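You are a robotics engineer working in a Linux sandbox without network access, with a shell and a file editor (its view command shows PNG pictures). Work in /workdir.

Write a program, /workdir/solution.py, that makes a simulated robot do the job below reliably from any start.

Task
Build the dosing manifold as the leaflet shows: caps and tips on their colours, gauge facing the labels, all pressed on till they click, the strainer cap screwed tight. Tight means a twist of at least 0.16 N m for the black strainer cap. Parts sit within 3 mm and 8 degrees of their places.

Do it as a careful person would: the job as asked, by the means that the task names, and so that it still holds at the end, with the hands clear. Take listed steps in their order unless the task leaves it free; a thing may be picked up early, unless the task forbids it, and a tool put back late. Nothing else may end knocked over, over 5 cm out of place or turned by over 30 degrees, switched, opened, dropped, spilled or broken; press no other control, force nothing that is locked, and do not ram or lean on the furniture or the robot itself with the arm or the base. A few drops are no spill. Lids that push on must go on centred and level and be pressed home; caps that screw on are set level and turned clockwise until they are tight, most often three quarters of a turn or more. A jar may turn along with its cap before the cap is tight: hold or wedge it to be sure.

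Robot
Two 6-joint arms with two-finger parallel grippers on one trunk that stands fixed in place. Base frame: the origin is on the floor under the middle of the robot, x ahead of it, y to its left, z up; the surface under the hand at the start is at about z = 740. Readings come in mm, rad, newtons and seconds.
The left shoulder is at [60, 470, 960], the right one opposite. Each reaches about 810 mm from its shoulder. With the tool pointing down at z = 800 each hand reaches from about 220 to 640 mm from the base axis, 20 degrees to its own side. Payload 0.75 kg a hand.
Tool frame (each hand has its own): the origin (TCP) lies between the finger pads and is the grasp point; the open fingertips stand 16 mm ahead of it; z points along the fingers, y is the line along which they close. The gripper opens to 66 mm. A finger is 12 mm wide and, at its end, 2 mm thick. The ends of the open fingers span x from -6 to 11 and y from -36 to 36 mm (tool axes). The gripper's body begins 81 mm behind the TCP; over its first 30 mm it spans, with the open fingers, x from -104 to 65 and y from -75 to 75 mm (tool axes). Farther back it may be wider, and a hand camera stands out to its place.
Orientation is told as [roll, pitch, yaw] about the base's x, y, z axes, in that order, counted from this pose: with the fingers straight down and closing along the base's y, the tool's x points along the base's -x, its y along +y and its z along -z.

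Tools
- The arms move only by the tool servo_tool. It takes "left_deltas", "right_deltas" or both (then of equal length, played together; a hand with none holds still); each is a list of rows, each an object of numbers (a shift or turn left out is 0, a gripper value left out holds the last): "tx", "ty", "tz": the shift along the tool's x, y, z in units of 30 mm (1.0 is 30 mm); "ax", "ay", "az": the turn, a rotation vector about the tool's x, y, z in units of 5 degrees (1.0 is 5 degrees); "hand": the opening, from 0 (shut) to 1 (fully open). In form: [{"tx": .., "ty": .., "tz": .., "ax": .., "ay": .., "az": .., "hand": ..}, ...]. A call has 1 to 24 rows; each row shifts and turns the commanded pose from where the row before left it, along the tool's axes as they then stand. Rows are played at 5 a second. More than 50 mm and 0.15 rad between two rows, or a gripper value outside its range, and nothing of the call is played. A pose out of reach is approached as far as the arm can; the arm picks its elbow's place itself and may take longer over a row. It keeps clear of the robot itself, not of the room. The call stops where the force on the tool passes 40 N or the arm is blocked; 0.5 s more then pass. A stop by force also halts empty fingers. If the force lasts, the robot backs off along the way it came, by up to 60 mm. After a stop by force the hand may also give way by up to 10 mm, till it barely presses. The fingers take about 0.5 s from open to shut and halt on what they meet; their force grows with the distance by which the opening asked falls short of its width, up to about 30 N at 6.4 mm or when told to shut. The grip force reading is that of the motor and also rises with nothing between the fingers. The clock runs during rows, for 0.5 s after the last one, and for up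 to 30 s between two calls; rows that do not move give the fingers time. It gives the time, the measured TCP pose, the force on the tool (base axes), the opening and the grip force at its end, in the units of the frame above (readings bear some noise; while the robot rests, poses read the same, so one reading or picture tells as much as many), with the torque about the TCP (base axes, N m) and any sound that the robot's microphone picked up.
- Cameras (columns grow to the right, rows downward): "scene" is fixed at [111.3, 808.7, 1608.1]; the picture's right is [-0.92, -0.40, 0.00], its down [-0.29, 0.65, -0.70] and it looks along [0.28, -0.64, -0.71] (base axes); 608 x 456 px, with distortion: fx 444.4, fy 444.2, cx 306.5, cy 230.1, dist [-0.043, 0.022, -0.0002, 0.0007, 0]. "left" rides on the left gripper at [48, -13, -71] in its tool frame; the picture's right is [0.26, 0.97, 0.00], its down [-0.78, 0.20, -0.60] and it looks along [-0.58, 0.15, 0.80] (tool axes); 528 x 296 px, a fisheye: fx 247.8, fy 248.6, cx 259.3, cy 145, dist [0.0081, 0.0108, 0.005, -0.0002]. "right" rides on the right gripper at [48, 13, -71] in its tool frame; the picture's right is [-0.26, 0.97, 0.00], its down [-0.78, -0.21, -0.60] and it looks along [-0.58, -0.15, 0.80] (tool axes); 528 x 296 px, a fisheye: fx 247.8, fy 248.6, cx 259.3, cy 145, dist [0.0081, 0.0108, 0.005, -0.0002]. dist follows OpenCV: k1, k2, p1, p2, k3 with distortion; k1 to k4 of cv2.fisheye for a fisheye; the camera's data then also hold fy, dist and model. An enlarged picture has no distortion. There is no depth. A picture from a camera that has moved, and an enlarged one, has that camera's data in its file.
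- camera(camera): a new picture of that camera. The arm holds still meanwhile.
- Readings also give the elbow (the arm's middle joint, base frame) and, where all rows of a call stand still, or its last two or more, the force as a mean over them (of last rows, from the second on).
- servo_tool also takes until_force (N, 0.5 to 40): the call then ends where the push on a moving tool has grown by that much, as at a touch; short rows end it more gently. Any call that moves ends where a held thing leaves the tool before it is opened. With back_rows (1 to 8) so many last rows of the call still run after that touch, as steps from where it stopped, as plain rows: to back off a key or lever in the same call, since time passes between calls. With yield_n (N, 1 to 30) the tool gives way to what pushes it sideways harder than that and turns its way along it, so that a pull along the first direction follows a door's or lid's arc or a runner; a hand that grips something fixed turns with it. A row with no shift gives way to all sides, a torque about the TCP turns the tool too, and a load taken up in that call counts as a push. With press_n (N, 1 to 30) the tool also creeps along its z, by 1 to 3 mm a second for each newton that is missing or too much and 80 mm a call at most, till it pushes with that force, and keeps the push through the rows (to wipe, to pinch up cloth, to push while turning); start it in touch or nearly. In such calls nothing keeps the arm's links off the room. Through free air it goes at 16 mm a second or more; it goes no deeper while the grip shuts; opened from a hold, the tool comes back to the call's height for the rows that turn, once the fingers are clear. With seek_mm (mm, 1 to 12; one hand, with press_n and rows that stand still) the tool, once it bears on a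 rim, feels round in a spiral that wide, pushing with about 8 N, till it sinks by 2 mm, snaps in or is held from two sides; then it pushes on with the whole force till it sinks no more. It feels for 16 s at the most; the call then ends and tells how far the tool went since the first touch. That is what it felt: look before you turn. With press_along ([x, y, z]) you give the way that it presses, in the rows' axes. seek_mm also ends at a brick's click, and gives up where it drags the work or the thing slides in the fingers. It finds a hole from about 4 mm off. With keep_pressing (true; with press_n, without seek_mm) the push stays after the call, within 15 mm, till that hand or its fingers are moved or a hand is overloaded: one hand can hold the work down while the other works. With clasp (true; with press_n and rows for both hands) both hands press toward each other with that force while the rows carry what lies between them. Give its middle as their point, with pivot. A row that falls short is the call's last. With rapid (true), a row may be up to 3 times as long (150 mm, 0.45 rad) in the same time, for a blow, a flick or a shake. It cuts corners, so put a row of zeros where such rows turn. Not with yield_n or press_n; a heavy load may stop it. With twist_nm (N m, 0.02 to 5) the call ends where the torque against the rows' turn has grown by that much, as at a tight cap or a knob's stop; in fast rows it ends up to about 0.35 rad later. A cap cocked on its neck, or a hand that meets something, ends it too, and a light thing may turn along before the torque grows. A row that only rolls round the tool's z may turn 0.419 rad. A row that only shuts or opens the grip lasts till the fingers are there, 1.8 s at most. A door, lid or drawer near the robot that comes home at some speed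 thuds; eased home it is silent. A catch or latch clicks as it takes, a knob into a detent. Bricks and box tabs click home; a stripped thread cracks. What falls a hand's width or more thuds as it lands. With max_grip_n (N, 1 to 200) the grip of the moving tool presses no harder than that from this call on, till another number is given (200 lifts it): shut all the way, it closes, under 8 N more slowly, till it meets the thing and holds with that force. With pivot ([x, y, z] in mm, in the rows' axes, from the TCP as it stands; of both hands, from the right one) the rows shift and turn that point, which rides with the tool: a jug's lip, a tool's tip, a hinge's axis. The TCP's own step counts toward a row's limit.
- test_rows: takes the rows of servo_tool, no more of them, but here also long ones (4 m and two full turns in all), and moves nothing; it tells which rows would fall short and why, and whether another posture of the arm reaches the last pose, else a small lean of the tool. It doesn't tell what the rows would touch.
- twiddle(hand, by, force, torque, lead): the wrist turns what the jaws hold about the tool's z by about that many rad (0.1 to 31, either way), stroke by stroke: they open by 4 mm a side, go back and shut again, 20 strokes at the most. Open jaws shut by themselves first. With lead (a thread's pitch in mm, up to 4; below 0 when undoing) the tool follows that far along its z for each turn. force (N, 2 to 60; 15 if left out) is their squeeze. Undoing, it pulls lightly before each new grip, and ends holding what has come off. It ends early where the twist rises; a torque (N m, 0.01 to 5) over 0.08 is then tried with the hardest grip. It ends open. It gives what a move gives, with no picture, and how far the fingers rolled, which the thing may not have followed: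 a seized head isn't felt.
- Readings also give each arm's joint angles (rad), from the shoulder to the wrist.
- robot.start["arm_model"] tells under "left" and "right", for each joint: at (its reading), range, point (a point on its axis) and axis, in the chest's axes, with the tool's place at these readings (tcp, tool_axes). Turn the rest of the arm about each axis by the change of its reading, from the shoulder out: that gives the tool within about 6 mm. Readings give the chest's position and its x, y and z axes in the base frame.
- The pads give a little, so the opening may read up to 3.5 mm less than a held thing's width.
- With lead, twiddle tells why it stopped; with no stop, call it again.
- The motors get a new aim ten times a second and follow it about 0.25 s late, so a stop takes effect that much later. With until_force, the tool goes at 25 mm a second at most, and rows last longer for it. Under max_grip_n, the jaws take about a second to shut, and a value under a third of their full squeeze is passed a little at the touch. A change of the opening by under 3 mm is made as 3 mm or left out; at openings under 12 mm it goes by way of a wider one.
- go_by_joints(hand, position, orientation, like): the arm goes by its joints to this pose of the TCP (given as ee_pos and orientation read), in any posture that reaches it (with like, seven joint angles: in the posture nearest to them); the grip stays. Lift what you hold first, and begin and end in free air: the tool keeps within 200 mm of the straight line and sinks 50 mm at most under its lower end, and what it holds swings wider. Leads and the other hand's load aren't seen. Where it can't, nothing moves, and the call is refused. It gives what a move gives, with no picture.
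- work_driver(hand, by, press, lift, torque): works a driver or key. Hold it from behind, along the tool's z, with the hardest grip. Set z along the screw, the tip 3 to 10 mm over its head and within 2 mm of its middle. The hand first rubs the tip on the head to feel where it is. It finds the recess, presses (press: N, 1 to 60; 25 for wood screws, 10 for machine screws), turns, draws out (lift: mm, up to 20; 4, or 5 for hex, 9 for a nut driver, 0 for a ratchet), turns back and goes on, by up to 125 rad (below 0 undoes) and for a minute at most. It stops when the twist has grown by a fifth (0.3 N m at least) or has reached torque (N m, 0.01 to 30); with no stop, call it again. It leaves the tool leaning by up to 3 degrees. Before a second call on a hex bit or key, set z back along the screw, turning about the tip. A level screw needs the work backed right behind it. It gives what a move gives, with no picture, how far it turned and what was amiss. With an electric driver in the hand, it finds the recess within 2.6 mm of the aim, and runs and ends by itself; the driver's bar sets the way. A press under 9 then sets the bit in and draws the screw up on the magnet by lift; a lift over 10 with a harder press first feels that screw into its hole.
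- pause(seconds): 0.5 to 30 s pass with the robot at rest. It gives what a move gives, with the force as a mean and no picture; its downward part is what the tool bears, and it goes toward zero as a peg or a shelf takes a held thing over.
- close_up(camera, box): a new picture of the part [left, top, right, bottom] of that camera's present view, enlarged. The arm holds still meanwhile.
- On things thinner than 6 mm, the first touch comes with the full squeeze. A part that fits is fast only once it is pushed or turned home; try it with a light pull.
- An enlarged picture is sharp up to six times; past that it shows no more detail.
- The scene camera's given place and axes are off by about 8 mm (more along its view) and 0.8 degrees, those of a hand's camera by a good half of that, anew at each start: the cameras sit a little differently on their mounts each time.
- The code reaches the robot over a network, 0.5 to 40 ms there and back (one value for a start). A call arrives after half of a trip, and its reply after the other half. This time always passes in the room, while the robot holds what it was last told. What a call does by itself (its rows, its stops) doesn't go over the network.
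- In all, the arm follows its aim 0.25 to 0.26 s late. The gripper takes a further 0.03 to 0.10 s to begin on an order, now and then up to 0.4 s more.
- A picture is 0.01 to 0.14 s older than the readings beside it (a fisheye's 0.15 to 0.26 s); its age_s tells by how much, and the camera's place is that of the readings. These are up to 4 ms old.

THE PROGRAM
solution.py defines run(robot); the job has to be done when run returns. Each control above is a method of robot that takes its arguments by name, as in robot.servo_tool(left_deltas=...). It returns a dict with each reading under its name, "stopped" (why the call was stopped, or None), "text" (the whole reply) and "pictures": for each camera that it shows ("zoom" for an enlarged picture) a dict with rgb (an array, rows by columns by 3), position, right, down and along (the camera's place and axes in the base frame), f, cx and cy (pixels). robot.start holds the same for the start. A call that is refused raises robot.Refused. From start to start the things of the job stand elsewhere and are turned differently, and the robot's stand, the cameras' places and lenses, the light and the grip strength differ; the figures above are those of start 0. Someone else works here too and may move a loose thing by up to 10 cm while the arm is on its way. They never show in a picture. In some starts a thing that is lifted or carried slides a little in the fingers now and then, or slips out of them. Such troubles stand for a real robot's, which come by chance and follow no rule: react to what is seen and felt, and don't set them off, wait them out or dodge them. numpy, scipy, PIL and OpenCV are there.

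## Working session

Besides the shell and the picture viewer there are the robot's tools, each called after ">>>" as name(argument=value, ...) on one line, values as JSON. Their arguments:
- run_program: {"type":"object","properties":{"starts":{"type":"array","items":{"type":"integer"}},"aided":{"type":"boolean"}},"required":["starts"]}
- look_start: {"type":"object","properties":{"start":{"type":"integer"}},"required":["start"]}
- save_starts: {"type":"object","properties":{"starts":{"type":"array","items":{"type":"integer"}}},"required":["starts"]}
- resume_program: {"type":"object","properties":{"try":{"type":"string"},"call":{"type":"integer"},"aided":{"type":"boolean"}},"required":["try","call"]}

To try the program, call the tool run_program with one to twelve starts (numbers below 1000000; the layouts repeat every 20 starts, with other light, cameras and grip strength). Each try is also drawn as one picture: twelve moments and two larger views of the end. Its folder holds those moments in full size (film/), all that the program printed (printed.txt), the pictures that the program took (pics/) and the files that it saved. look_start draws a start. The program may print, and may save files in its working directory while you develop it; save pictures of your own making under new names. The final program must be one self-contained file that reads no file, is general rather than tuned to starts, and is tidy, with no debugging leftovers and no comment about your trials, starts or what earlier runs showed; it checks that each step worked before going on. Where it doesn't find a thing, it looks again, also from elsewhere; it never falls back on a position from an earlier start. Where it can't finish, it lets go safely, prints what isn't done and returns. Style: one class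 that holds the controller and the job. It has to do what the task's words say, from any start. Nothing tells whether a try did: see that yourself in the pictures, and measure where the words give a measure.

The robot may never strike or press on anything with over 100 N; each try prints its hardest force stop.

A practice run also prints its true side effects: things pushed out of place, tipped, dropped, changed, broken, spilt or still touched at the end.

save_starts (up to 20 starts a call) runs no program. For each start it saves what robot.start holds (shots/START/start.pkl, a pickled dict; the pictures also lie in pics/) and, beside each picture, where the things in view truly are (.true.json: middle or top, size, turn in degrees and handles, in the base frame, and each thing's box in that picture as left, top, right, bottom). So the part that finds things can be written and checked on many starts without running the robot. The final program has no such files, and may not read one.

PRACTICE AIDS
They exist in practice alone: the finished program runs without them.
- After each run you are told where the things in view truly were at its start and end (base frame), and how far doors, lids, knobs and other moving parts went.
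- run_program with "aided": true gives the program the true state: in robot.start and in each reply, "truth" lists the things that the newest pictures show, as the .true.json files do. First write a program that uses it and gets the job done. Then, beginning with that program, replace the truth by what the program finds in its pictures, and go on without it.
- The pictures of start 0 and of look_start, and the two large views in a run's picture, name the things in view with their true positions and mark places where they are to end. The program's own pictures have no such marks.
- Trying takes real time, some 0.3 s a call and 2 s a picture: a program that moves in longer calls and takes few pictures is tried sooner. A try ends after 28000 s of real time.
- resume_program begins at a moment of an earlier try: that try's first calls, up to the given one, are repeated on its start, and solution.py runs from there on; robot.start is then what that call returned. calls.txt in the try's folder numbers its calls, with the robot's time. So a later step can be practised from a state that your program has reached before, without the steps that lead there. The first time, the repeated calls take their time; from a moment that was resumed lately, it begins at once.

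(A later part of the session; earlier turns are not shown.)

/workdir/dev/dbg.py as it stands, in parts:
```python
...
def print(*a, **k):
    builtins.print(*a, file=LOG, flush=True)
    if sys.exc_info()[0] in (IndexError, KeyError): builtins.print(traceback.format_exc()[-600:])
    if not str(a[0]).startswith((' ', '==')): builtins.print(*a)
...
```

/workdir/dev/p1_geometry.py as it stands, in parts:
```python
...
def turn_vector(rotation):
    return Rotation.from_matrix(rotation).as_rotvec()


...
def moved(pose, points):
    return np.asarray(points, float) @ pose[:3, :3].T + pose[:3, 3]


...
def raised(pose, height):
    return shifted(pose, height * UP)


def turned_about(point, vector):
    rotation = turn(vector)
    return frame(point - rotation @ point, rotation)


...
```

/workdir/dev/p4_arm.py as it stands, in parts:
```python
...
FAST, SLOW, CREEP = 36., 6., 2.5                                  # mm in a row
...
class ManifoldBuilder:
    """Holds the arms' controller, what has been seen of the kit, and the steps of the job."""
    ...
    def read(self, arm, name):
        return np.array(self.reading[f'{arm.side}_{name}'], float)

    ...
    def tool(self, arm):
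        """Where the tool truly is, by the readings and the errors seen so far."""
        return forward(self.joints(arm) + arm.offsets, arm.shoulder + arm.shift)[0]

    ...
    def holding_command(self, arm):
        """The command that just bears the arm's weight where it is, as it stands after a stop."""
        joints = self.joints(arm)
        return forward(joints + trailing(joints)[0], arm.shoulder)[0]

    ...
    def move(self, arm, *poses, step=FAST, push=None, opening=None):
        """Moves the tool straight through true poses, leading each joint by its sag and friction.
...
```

>>> run_program(starts=[3016,3023,3072])

```text
start 3016: the program ran to its end; ended at 45 s after 27 calls; force stops 0; side effects: cart bathroom is still touched; picture: runs/049_start3016/film.png
truly, at the start (base frame, mm): white venturi insert middle [615.0, 205.0, 766.0], turned -90.0 degrees; white venturi insert middle [615.0, 140.0, 766.0], turned -90.0 degrees; white venturi insert middle [615.0, -270.0, 766.0], turned -90.0 degrees; white venturi insert middle [615.0, -335.0, 766.0], turned -90.0 degrees; steel mesh strainer middle [625.0, 60.0, 766.0], turned -90.0 degrees; red valve cap middle [450.0, -275.0, 770.0], turned -90.0 degrees; red metering tip middle [525.0, 220.0, 763.0], turned -90.0 degrees; yellow valve cap middle [450.0, 145.0, 770.0], turned -90.0 degrees; yellow metering tip middle [525.0, -350.0, 763.0], turned -90.0 degrees; blue valve cap middle [450.0, -350.0, 770.0], turned -90.0 degrees; blue metering tip middle [525.0, 150.0, 763.0], turned -90.0 degrees; green valve cap middle [450.0, 220.0, 770.0], turned -90.0 degrees; green metering tip middle [525.0, -280.0, 763.0], turned -90.0 degrees; black strainer cap middle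 [625.0, -65.0, 769.0], turned -90.0 degrees; pressure gauge middle [625.0, -185.0, 784.0], turned -90.0 degrees; manifold block middle [490.0, -62.0, 780.0], turned -90.0 degrees
truly, at the end (base frame, mm): white venturi insert middle [615.0, 205.0, 766.0], turned -90.0 degrees; white venturi insert middle [615.0, 140.0, 766.0], turned -90.0 degrees; white venturi insert middle [615.0, -270.0, 766.0], turned -90.0 degrees; white venturi insert middle [615.0, -335.0, 766.0], turned -90.0 degrees; steel mesh strainer middle [625.0, 60.0, 766.0], turned -90.0 degrees; red valve cap middle [450.0, -275.0, 770.0], turned -90.0 degrees; red metering tip middle [525.0, 220.0, 763.0], turned -90.0 degrees; yellow valve cap middle [450.0, 145.0, 770.0], turned -90.0 degrees; yellow metering tip middle [525.0, -350.0, 763.0], turned -90.0 degrees; blue valve cap middle [450.0, -350.0, 770.0], turned -90.0 degrees; blue metering tip middle [525.0, 150.0, 763.0], turned -90.0 degrees; green valve cap middle [450.0, 220.0, 770.0], turned -90.0 degrees; green metering tip middle [525.0, -280.0, 763.0], turned -90.0 degrees; black strainer cap middle [625.0, -65.0, 769.0], turned -90.0 degrees; pressure gauge middle [625.0, -185.0, 784.0], turned -90.0 degrees; manifold block middle [490.0, -62.0, 780.0], turned -90.0 degrees
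+y [0.4 0.5 0.1] [-0.4  0.2  0.1] [-15.2  -9.7  -3.1] 63.8
  back [ 0.1 -0.4 -0.2] [ 0.3 -0.0  0.1] [7.7 2.9 6.0] 65.0
+x [0.7 0.0 0.2] [-0.6  0.4  0.1] [-23.4  -7.3 -10.5] 64.4
  back [ 0.0 -0.7  0.1] [ 0.4  0.2 -0.0] [8.7 2.7 5.7] 65.2
-z [-0.2 -0.7 -0.7] [ 1.6  0.0 -0.2] [ 6.9 -0.7 10.9] 65.0
  back [ 0.1 -0.5 -0.1] [0.1 0.2 0.0] [-11.0  -5.1  -4.9] 65.0
+z [ 0.2 -0.5  0.7] [-0.6  0.4  0.1] [-11.2  -5.9 -12.1] 65.0
  back [ 0.1 -0.5 -0.2] [ 0.6  0.1 -0.1] [9.8 1.6 9.2] 65.0
-x [-0.4 -1.0 -0.1] [ 0.9  0.0 -0.1] [15.4  3.0  5.3] 65.8
  back [ 0.1 -0.6 -0.2] [ 0.7  0.0 -0.1] [-7.5 -5.5 -6.9] 65.0
-y [-0.3 -1.4  0.0] [ 0.9  0.0 -0.1] [16.5  7.7  6.4] 66.1
  back [ 0.2 -0.5 -0.1] [ 0.4  0.1 -0.0] [-9.1 -6.0 -6.8] 65.2
grip 60 [-0.1  1.9  0.4] [0.2 0.2 0.0] [7.0 1.0 2.0] 60.3
 +z [0.3 2.0 0.8] [-0.6  0.5  0.2] [-17.8  -3.6 -16.0] 59.7
  back [-0.2  2.0  0.2] [ 0.6  0.3 -0.1] [10.0  1.9  9.0] 60.0
grip 50 [-0.0  6.3  0.7] [ 1.3  0.1 -0.2] [-1.4 -2.1  0.5] 50.2
 +z [0.2 6.3 1.8] [0.2 0.3 0.0] [ -8.7  -0.1 -13.8] 50.2
  back [0.0 6.2 1.3] [ 1.4  0.0 -0.3] [17.8  6.1  8.9] 50.5
grip 35 [-0.1 12.5  2.2] [ 2.4 -0.2 -0.3] [10.4  9.1 -5.5] 36.5
 +z [ 0.4 12.8  2.8] [ 1.0  0.1 -0.0] [ -5.8   4.4 -15.2] 36.0
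  back [ 0.2 12.6  2.3] [ 2.5 -0.1 -0.3] [16.1 12.2  5.8] 36.2

start 3023: the program ran to its end; ended at 52 s after 27 calls; force stops 0; side effects: cart bathroom is still touched; picture: runs/049_start3023/film.png
truly, at the start (base frame, mm): white venturi insert middle [615.0, 205.0, 766.0], turned -90.0 degrees; white venturi insert middle [615.0, 140.0, 766.0], turned -90.0 degrees; white venturi insert middle [615.0, -270.0, 766.0], turned -90.0 degrees; white venturi insert middle [615.0, -335.0, 766.0], turned -90.0 degrees; steel mesh strainer middle [625.0, 60.0, 766.0], turned -90.0 degrees; red valve cap middle [450.0, -275.0, 770.0], turned -90.0 degrees; red metering tip middle [525.0, 220.0, 763.0], turned -90.0 degrees; yellow valve cap middle [450.0, 145.0, 770.0], turned -90.0 degrees; yellow metering tip middle [525.0, -350.0, 763.0], turned -90.0 degrees; blue valve cap middle [450.0, -350.0, 770.0], turned -90.0 degrees; blue metering tip middle [525.0, 150.0, 763.0], turned -90.0 degrees; green valve cap middle [450.0, 220.0, 770.0], turned -90.0 degrees; green metering tip middle [525.0, -280.0, 763.0], turned -90.0 degrees; black strainer cap middle [625.0, -65.0, 769.0], turned -90.0 degrees; pressure gauge middle [625.0, -185.0, 784.0], turned -90.0 degrees; manifold block middle [490.0, -62.0, 780.0], turned -90.0 degrees
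truly, at the end (base frame, mm): white venturi insert middle [615.0, 205.0, 766.0], turned -90.0 degrees; white venturi insert middle [615.0, 140.0, 766.0], turned -90.0 degrees; white venturi insert middle [615.0, -270.0, 766.0], turned -90.0 degrees; white venturi insert middle [615.0, -335.0, 766.0], turned -90.0 degrees; steel mesh strainer middle [625.0, 60.0, 766.0], turned -90.0 degrees; red valve cap middle [450.0, -275.0, 770.0], turned -90.0 degrees; red metering tip middle [525.0, 220.0, 763.0], turned -90.0 degrees; yellow valve cap middle [450.0, 145.0, 770.0], turned -90.0 degrees; yellow metering tip middle [525.0, -350.0, 763.0], turned -90.0 degrees; blue valve cap middle [450.0, -350.0, 770.0], turned -90.0 degrees; blue metering tip middle [525.0, 150.0, 763.0], turned -90.0 degrees; green valve cap middle [450.0, 220.0, 770.0], turned -90.0 degrees; green metering tip middle [525.0, -280.0, 763.0], turned -90.0 degrees; black strainer cap middle [625.0, -65.0, 769.0], turned -90.0 degrees; pressure gauge middle [625.0, -185.0, 784.0], turned -90.0 degrees; manifold block middle [490.0, -62.0, 780.0], turned -90.0 degrees
+y [ 0.3  0.9 -0.1] [ 0.1  0.1 -0.4] [-18.2 -12.2  -9.1] 63.8
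  back [0.0 0.2 0.0] [ 0.4  0.3 -0.3] [6.9 2.0 3.3] 64.6
+x [ 1.2  0.8 -0.1] [0.0 0.7 0.5] [-24.6 -11.2  -8.4] 63.5
  back [-0.2  0.0 -0.2] [ 0.7  0.4 -0.8] [8.0 0.4 6.7] 64.6
-z [-1.0  0.0 -0.6] [ 1.6 -0.1 -1.8] [8.2 1.7 8.9] 65.0
  back [-0.7  0.1 -0.3] [ 1.2  0.2 -1.4] [-12.7  -6.6  -9.0] 64.6
+z [0.0 0.2 0.5] [ 0.0  0.8 -0.6] [-12.3  -6.6  -9.9] 64.3
  back [-0.3  0.1  0.0] [ 0.7  0.6 -1.1] [7.0 0.3 6.9] 64.6
-x [-1.8 -0.1 -0.8] [ 1.6  0.2 -2.6] [15.5  3.4  8.5] 65.4
  back [-0.9  0.4 -0.4] [ 1.2  0.4 -2.0] [-13.1  -5.9  -7.8] 64.8
-y [-1.3 -0.6 -0.8] [ 1.6  0.4 -2.0] [12.8  7.5  7.9] 65.9
  back [-0.9  0.2 -0.1] [ 1.1  0.6 -1.8] [-10.5  -5.7  -6.1] 64.6
grip 60 [-0.6  2.3  0.1] [ 1.5  0.4 -2.2] [13.1  4.6  8.1] 59.8
 +z [0.0 2.5 0.5] [ 0.7  0.8 -1.5] [-11.5  -5.4 -14.4] 59.5
  back [-0.4  2.4  0.0] [ 1.5  0.5 -2.1] [11.8  5.1  7.6] 59.7
grip 50 [0.6 6.4 0.9] [ 2.1  0.1 -2.7] [14.7  8.3  7.9] 50.6
 +z [0.9 6.6 1.4] [ 1.4  0.3 -2.3] [ -4.7   0.6 -12.2] 50.2
  back [0.5 6.5 0.9] [ 2.2  0.1 -3.0] [12.3  8.0  2.9] 50.6
grip 35 [ 2.0 12.0  2.0] [ 3.7 -0.5 -3.8] [16.7 12.2  0.2] 37.0
 +z [ 2.4 12.6  2.9] [ 2.5 -0.1 -2.7] [  3.0   6.0 -13.6] 36.6
  back [ 2.2 12.5  2.6] [ 3.0 -0.3 -3.0] [28.7 19.0 11.3] 37.1

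start 3072: the program ran to its end; ended at 59 s after 27 calls; force stops 0; side effects: none; picture: runs/049_start3072/film.png
truly, at the start (base frame, mm): white venturi insert middle [615.0, 205.0, 766.0], turned -90.0 degrees; white venturi insert middle [615.0, 140.0, 766.0], turned -90.0 degrees; white venturi insert middle [615.0, -270.0, 766.0], turned -90.0 degrees; white venturi insert middle [615.0, -335.0, 766.0], turned -90.0 degrees; steel mesh strainer middle [625.0, 60.0, 766.0], turned -90.0 degrees; red valve cap middle [450.0, -275.0, 770.0], turned -90.0 degrees; red metering tip middle [525.0, 220.0, 763.0], turned -90.0 degrees; yellow valve cap middle [450.0, 145.0, 770.0], turned -90.0 degrees; yellow metering tip middle [525.0, -350.0, 763.0], turned -90.0 degrees; blue valve cap middle [450.0, -350.0, 770.0], turned -90.0 degrees; blue metering tip middle [525.0, 150.0, 763.0], turned -90.0 degrees; green valve cap middle [450.0, 220.0, 770.0], turned -90.0 degrees; green metering tip middle [525.0, -280.0, 763.0], turned -90.0 degrees; black strainer cap middle [625.0, -65.0, 769.0], turned -90.0 degrees; pressure gauge middle [625.0, -185.0, 784.0], turned -90.0 degrees; manifold block middle [490.0, -62.0, 780.0], turned -90.0 degrees
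truly, at the end (base frame, mm): white venturi insert middle [615.0, 205.0, 766.0], turned -90.0 degrees; white venturi insert middle [615.0, 140.0, 766.0], turned -90.0 degrees; white venturi insert middle [615.0, -270.0, 766.0], turned -90.0 degrees; white venturi insert middle [615.0, -335.0, 766.0], turned -90.0 degrees; steel mesh strainer middle [625.0, 60.0, 766.0], turned -90.0 degrees; red valve cap middle [450.0, -275.0, 770.0], turned -90.0 degrees; red metering tip middle [525.0, 220.0, 763.0], turned -90.0 degrees; yellow valve cap middle [450.0, 145.0, 770.0], turned -90.0 degrees; yellow metering tip middle [525.0, -350.0, 763.0], turned -90.0 degrees; blue valve cap middle [450.0, -350.0, 770.0], turned -90.0 degrees; blue metering tip middle [525.0, 150.0, 763.0], turned -90.0 degrees; green valve cap middle [450.0, 220.0, 770.0], turned -90.0 degrees; green metering tip middle [525.0, -280.0, 763.0], turned -90.0 degrees; black strainer cap middle [625.0, -65.0, 769.0], turned -90.0 degrees; pressure gauge middle [625.0, -185.0, 784.0], turned -90.0 degrees; manifold block middle [490.0, -62.0, 780.0], turned -90.0 degrees
+y [1.5 0.7 0.3] [-0.2  0.3  2.3] [ -5.4 -12.4  -1.3] 64.3
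  back [ 1.3 -0.3  0.5] [ 0.2 -0.1  2.3] [12.7  0.5  7.0] 65.2
+x [2.5 0.1 0.7] [-0.4  0.2  3.6] [-9.6 -8.3 -2.0] 64.6
  back [ 1.7 -0.2  0.5] [-0.0 -0.4  2.6] [14.3  0.2  9.8] 65.2
-z [ 1.0 -0.5  0.1] [ 0.7 -1.1  1.7] [ 9.8 -0.4  8.6] 65.2
  back [ 1.3 -0.2  0.7] [-0.1 -0.8  2.5] [-7.1 -6.8 -9.1] 65.2
+z [2.4 0.1 1.4] [-1.4 -0.2  4.5] [-3.7 -5.9 -9.3] 65.0
  back [ 2.3 -0.2  0.9] [-0.5 -0.7  4.2] [13.7  2.6  8.3] 65.2
-x [ 0.8 -1.0  0.6] [-0.1 -1.2  2.1] [22.7  5.5  7.6] 65.3
  back [2.2 0.1 1.0] [-0.8 -0.8  4.0] [-0.4 -5.3 -4.9] 65.0
-y [ 2.1 -0.8  0.9] [ 0.1 -1.0  3.9] [18.4  7.5  3.1] 65.9
  back [2.4 0.0 1.4] [-0.9 -0.6  4.5] [ 1.2 -4.6 -3.3] 65.2
grip 60 [1.1 2.0 1.0] [-0.2 -1.0  3.3] [18.1  6.8  8.6] 60.3
 +z [2.0 2.4 2.0] [-1.6 -0.2  5.2] [ -1.2  -3.3 -12.2] 60.1
  back [1.7 2.1 1.2] [-0.2 -0.9  4.1] [15.1  4.5  4.8] 60.1
grip 50 [0.3 6.5 1.2] [ 0.3 -0.9  3.4] [16.6  7.3  3.4] 50.6
 +z [0.9 6.9 1.8] [-0.9 -0.2  4.9] [  2.8   1.2 -11.3] 50.6
  back [0.5 6.9 1.3] [ 0.0 -0.8  3.7] [17.1  8.0  8.8] 50.6
grip 35 [-1.3 13.5  1.4] [ 0.9 -1.1  3.5] [22.4 14.8  8.8] 35.6
 +z [-1.0 13.5  2.0] [ 0.1 -0.3  4.5] [  1.7   5.3 -15.0] 35.6
  back [-1.6 -3.0 -1.3] [ 0.0  0.7 -3.0] [7.9 4.7 5.3] 34.6
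```

```bash
cd /workdir/dev; cat > t_wake2.py <<'E'

def run(robot):
    b = ManifoldBuilder(robot)
    arm = b.arms[0]
    arm.command = b.holding_command(arm); arm.drift = 0
    start = b.tool(arm)
    builtins.print('tip', moved(start, [5, 34, 16]))
    def go(name, pose):
        try: b.move(arm, pose, step=SLOW, push=None)
        except RuntimeError as e: builtins.print('stop')
        arm.drift = 0
        builtins.print(name, moved(b.tool(arm), [5, 34, 16]) - moved(start, [5, 34, 16]), np.degrees(turn_vector(start[:3, :3].T @ b.tool(arm)[:3, :3])), b.read(arm, 'contact_force'), b.read(arm, 'ft_torque'), b.read(arm, 'width'))
        return (moved(b.tool(arm), [5, 34, 16]) - moved(start, [5, 34, 16]))[2] > 5
    for axis, angles in ((2, (10, -10, 20, -20, 30, -30, 0)), (0, (10, -10, 20, -20, 0)), (1, (10, -10, 20, -20, 0))):
        for angle in angles:
            if go('%d %d' % (axis, angle), raised(start, 7) @ turned_about(np.array([5, 34, 16.]), np.radians(angle) * np.eye(3)[axis])): return
E
./mk.sh p1_geometry.py p2_vision.py p3_models.py p4_arm.py p5_job.py dbg.py t_wake2.py
```

```text
(no output)
```

>>> run_program(starts=[3016,3023,3072])

```text
start 3016: the program ran to its end; ended at 50 s after 19 calls; force stops 6, the hardest at 44 N; side effects: cart bathroom is still touched; picture: runs/050_start3016/film.png
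truly, at the start (base frame, mm): white venturi insert middle [615.0, 205.0, 766.0], turned -90.0 degrees; white venturi insert middle [615.0, 140.0, 766.0], turned -90.0 degrees; white venturi insert middle [615.0, -270.0, 766.0], turned -90.0 degrees; white venturi insert middle [615.0, -335.0, 766.0], turned -90.0 degrees; steel mesh strainer middle [625.0, 60.0, 766.0], turned -90.0 degrees; red valve cap middle [450.0, -275.0, 770.0], turned -90.0 degrees; red metering tip middle [525.0, 220.0, 763.0], turned -90.0 degrees; yellow valve cap middle [450.0, 145.0, 770.0], turned -90.0 degrees; yellow metering tip middle [525.0, -350.0, 763.0], turned -90.0 degrees; blue valve cap middle [450.0, -350.0, 770.0], turned -90.0 degrees; blue metering tip middle [525.0, 150.0, 763.0], turned -90.0 degrees; green valve cap middle [450.0, 220.0, 770.0], turned -90.0 degrees; green metering tip middle [525.0, -280.0, 763.0], turned -90.0 degrees; black strainer cap middle [625.0, -65.0, 769.0], turned -90.0 degrees; pressure gauge middle [625.0, -185.0, 784.0], turned -90.0 degrees; manifold block middle [490.0, -62.0, 780.0], turned -90.0 degrees
truly, at the end (base frame, mm): white venturi insert middle [615.0, 205.0, 766.0], turned -90.0 degrees; white venturi insert middle [615.0, 140.0, 766.0], turned -90.0 degrees; white venturi insert middle [615.0, -270.0, 766.0], turned -90.0 degrees; white venturi insert middle [615.0, -335.0, 766.0], turned -90.0 degrees; steel mesh strainer middle [625.0, 60.0, 766.0], turned -90.0 degrees; red valve cap middle [450.0, -275.0, 770.0], turned -90.0 degrees; red metering tip middle [525.0, 220.0, 763.0], turned -90.0 degrees; yellow valve cap middle [450.0, 145.0, 770.0], turned -90.0 degrees; yellow metering tip middle [525.0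, -350.0, 763.0], turned -90.0 degrees; blue valve cap middle [450.0, -350.0, 770.0], turned -90.0 degrees; blue metering tip middle [525.0, 150.0, 763.0], turned -90.0 degrees; green valve cap middle [450.0, 220.0, 770.0], turned -90.0 degrees; green metering tip middle [525.0, -280.0, 763.0], turned -90.0 degrees; black strainer cap middle [625.0, -65.0, 769.0], turned -90.0 degrees; pressure gauge middle [625.0, -185.0, 784.0], turned -90.0 degrees; manifold block middle [490.0, -62.0, 780.0], turned -90.0 degrees
tip [ 413.4  662.9 1131.7]
2 10 [-0.7 -0.9  0.7] [ 0.3  0.0 -0.1] [  2.8  -2.4 -19.5] [ 0.8 -0.6  1.7] 65.2
stop
2 -10 [ 0.3 -0.6 -0.3] [ 1.6  0.7 -0.8] [1.7 2.4 5.8] [-0.3 -1.1 -0.2] 65.0
stop
2 20 [-0.3 -0.6  0.5] [-0.2  0.2  0.0] [-4.6 -2.3 -5.8] [0.9 0.2 0.3] 65.5
stop
2 -20 [ 0.2 -1.0 -0.2] [ 1.6  2.2 -3.7] [3.2 1.8 4.1] [-0.4 -1.6 -0.4] 65.2
stop
2 30 [-0.1 -0.5  0.3] [0.2 0.7 0.1] [-1.6 -1.5 -3.7] [0.7 0.0 0.2] 65.2
stop
2 -30 [ 0.3 -0.6 -0.3] [ 2.0  1.3 -1.0] [-0.7  0.5  4.1] [-0.2 -1.5 -0.2] 65.0
2 0 [-0.4 -0.7  0.2] [ 0.3  1.1 -0.6] [16.9  4.4  8.4] [-0.2  1.8  0.6] 65.5
0 10 [-0.7 -0.6 -1.0] [10.1  1.5 -3.0] [ -3.2  -5.5 -11.7] [0.5 1.3 0.8] 65.5
0 -10 [ 0.5 -1.3  1.7] [-9.1  0.5 -0.4] [11.8  2.7  4.5] [-0.6  0.6  0.3] 65.0
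0 20 [-1.1 -0.4 -2.4] [20.5  2.3 -6.2] [ -8.7 -10.5 -22.6] [-0.1 -0.0  1.4] 65.2
0 -20 [ 1.6 -2.6  2.9] [-18.2  -1.4   5.9] [-0.3  2.5 -4.7] [-1.4 -1.3 -1.6] 64.4
stop
0 0 [ 0.8 -0.7  1.1] [-6.0 -0.1  2.1] [-2.7  0.3 -0.3] [ 0.7 -2.5 -0.6] 64.4
stop
1 10 [ 0.6 -0.6  0.5] [-3.8  0.5  1.5] [-3.2 -0.6  0.5] [ 0.5 -2.4 -0.5] 64.4
stop
1 -10 [ 0.4 -0.7  0.8] [-5.2  0.1  1.9] [-0.7 -3.2 -4.0] [ 1.5 -0.8  0.2] 65.0
stop
1 20 [ 0.9 -0.3  0.5] [-3.0  0.6  1.2] [-4.4  0.2 -0.3] [ 0.6 -2.1 -0.5] 64.4
stop
1 -20 [ 0.2 -0.8  1.3] [-5.5  0.0  1.9] [-3.2 -5.2 -8.4] [1.7 0.1 0.6] 65.0
1 0 [-0.2 -0.3  0.1] [ 1.5  0.7 -0.4] [-10.5  -5.4 -13.5] [ 0.6 -0.8  0.1] 65.0

start 3023: the program ran to its end; ended at 44 s after 13 calls; force stops 0; side effects: none; picture: runs/050_start3023/film.png
truly, at the start (base frame, mm): white venturi insert middle [615.0, 205.0, 766.0], turned -90.0 degrees; white venturi insert middle [615.0, 140.0, 766.0], turned -90.0 degrees; white venturi insert middle [615.0, -270.0, 766.0], turned -90.0 degrees; white venturi insert middle [615.0, -335.0, 766.0], turned -90.0 degrees; steel mesh strainer middle [625.0, 60.0, 766.0], turned -90.0 degrees; red valve cap middle [450.0, -275.0, 770.0], turned -90.0 degrees; red metering tip middle [525.0, 220.0, 763.0], turned -90.0 degrees; yellow valve cap middle [450.0, 145.0, 770.0], turned -90.0 degrees; yellow metering tip middle [525.0, -350.0, 763.0], turned -90.0 degrees; blue valve cap middle [450.0, -350.0, 770.0], turned -90.0 degrees; blue metering tip middle [525.0, 150.0, 763.0], turned -90.0 degrees; green valve cap middle [450.0, 220.0, 770.0], turned -90.0 degrees; green metering tip middle [525.0, -280.0, 763.0], turned -90.0 degrees; black strainer cap middle [625.0, -65.0, 769.0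], turned -90.0 degrees; pressure gauge middle [625.0, -185.0, 784.0], turned -90.0 degrees; manifold block middle [490.0, -62.0, 780.0], turned -90.0 degrees
truly, at the end (base frame, mm): white venturi insert middle [615.0, 205.0, 766.0], turned -90.0 degrees; white venturi insert middle [615.0, 140.0, 766.0], turned -90.0 degrees; white venturi insert middle [615.0, -270.0, 766.0], turned -90.0 degrees; white venturi insert middle [615.0, -335.0, 766.0], turned -90.0 degrees; steel mesh strainer middle [625.0, 60.0, 766.0], turned -90.0 degrees; red valve cap middle [450.0, -275.0, 770.0], turned -90.0 degrees; red metering tip middle [525.0, 220.0, 763.0], turned -90.0 degrees; yellow valve cap middle [450.0, 145.0, 770.0], turned -90.0 degrees; yellow metering tip middle [525.0, -350.0, 763.0], turned -90.0 degrees; blue valve cap middle [450.0, -350.0, 770.0], turned -90.0 degrees; blue metering tip middle [525.0, 150.0, 763.0], turned -90.0 degrees; green valve cap middle [450.0, 220.0, 770.0], turned -90.0 degrees; green metering tip middle [525.0, -280.0, 763.0], turned -90.0 degrees; black strainer cap middle [625.0, -65.0, 769.0], turned -90.0 degrees; pressure gauge middle [625.0, -185.0, 784.0], turned -90.0 degrees; manifold block middle [490.0, -62.0, 780.0], turned -90.0 degrees
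tip [ 436.4  656.4 1127.9]
2 10 [-0.1 -0.2  0.4] [ 0.7 -0.2  2.5] [  0.5  -3.6 -18.4] [ 0.6 -3.3  1.2] 64.2
2 -10 [ 0.1 -0.2  0.4] [ 0.3  2.2 -2.4] [-10.9  -3.1 -11.5] [ 1.0  1.0 -0.7] 65.0
stop
2 20 [-0.2 -0.4  0.1] [ 0.4 -0.4  6.4] [-6.6 -3.2 -7.7] [ 0.8 -1.5  0.1] 64.6
stop
2 -20 [0.4 0.2 0.1] [ 0.6  2.4 -1.2] [ 1.6 -0.6  2.4] [ 0.9 -1.1  0.3] 64.3
stop
2 30 [-0.3 -0.3  0.2] [ 0.7 -0.1  8.0] [-5.0 -2.1 -4.9] [ 0.7 -1.8  0.0] 64.3
stop
2 -30 [0.3 0.3 0.1] [0.8 2.4 1.3] [-4.1 -2.4 -2.5] [ 1.1 -1.4  0.3] 64.3
2 0 [0.2 0.1 0.5] [0.5 1.6 3.2] [9.5 1.7 5.6] [1.2 1.2 0.0] 64.3
0 10 [ 0.1  0.1 -0.5] [11.0  0.1 -0.3] [-19.8  -9.3 -24.6] [ 0.0 -3.3  0.3] 64.5
0 -10 [ 0.7 -0.1  1.0] [-9.2  2.7  9.2] [7.7 3.1 6.8] [ 0.9  2.4 -0.4] 64.6
0 20 [-0.5 -0.5 -1.0] [21.6 -1.1 -4.4] [-19.2 -12.0 -25.2] [-0.9 -1.8  0.4] 65.1
0 -20 [ 1.0  0.5 14.1] [-21.1  -1.3  -0.5] [11.6  3.0  6.4] [-0.2  0.3  0.1] 65.4

start 3072: the program ran to its end; ended at 26 s after 8 calls; force stops 0; side effects: none; picture: runs/050_start3072/film.png
truly, at the start (base frame, mm): white venturi insert middle [615.0, 205.0, 766.0], turned -90.0 degrees; white venturi insert middle [615.0, 140.0, 766.0], turned -90.0 degrees; white venturi insert middle [615.0, -270.0, 766.0], turned -90.0 degrees; white venturi insert middle [615.0, -335.0, 766.0], turned -90.0 degrees; steel mesh strainer middle [625.0, 60.0, 766.0], turned -90.0 degrees; red valve cap middle [450.0, -275.0, 770.0], turned -90.0 degrees; red metering tip middle [525.0, 220.0, 763.0], turned -90.0 degrees; yellow valve cap middle [450.0, 145.0, 770.0], turned -90.0 degrees; yellow metering tip middle [525.0, -350.0, 763.0], turned -90.0 degrees; blue valve cap middle [450.0, -350.0, 770.0], turned -90.0 degrees; blue metering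 tip middle [525.0, 150.0, 763.0], turned -90.0 degrees; green valve cap middle [450.0, 220.0, 770.0], turned -90.0 degrees; green metering tip middle [525.0, -280.0, 763.0], turned -90.0 degrees; black strainer cap middle [625.0, -65.0, 769.0], turned -90.0 degrees; pressure gauge middle [625.0, -185.0, 784.0], turned -90.0 degrees; manifold block middle [490.0, -62.0, 780.0], turned -90.0 degrees
truly, at the end (base frame, mm): white venturi insert middle [615.0, 205.0, 766.0], turned -90.0 degrees; white venturi insert middle [615.0, 140.0, 766.0], turned -90.0 degrees; white venturi insert middle [615.0, -270.0, 766.0], turned -90.0 degrees; white venturi insert middle [615.0, -335.0, 766.0], turned -90.0 degrees; steel mesh strainer middle [625.0, 60.0, 766.0], turned -90.0 degrees; red valve cap middle [450.0, -275.0, 770.0], turned -90.0 degrees; red metering tip middle [525.0, 220.0, 763.0], turned -90.0 degrees; yellow valve cap middle [450.0, 145.0, 770.0], turned -90.0 degrees; yellow metering tip middle [525.0, -350.0, 763.0], turned -90.0 degrees; blue valve cap middle [450.0, -350.0, 770.0], turned -90.0 degrees; blue metering tip middle [525.0, 150.0, 763.0], turned -90.0 degrees; green valve cap middle [450.0, 220.0, 770.0], turned -90.0 degrees; green metering tip middle [525.0, -280.0, 763.0], turned -90.0 degrees; black strainer cap middle [625.0, -65.0, 769.0], turned -90.0 degrees; pressure gauge middle [625.0, -185.0, 784.0], turned -90.0 degrees; manifold block middle [490.0, -62.0, 780.0], turned -90.0 degrees
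tip [ 381.2  662.8 1121.4]
2 10 [-0.2 -0.4  0.3] [0.2 0.0 0.1] [14.1 -1.8 -7.2] [0.8 0.4 2.0] 65.2
2 -10 [-0.0 -1.0  1.1] [-0.4  1.7 -6.8] [ -6.1  -5.8 -11.5] [1.1 1.8 0.2] 65.2
stop
2 20 [-0.2 -0.8  0.9] [-0.5  0.2 -4.1] [ 2.3 -1.7 -2.2] [0.8 1.1 0.4] 65.3
2 -20 [ 0.2 -1.2  1.5] [ -0.6   2.4 -13.4] [-8.0 -6.5 -5.3] [ 1.6  3.6 -0.4] 65.0
stop
2 30 [ 0.1 -1.2  1.2] [ -0.5   0.2 -10.0] [ 2.8 -1.1 -0.4] [0.6 1.4 0.3] 65.3
2 -30 [-1.5  0.0  4.6] [  0.2   0.8 -29.8] [-6.9 -3.5 -5.6] [-0.0  0.3 -0.0] 65.5
2 0 [0.3 0.0 7.3] [ 0.2 -0.1 -0.2] [7.2 4.1 4.4] [-0.1  0.1 -0.0] 65.5
```

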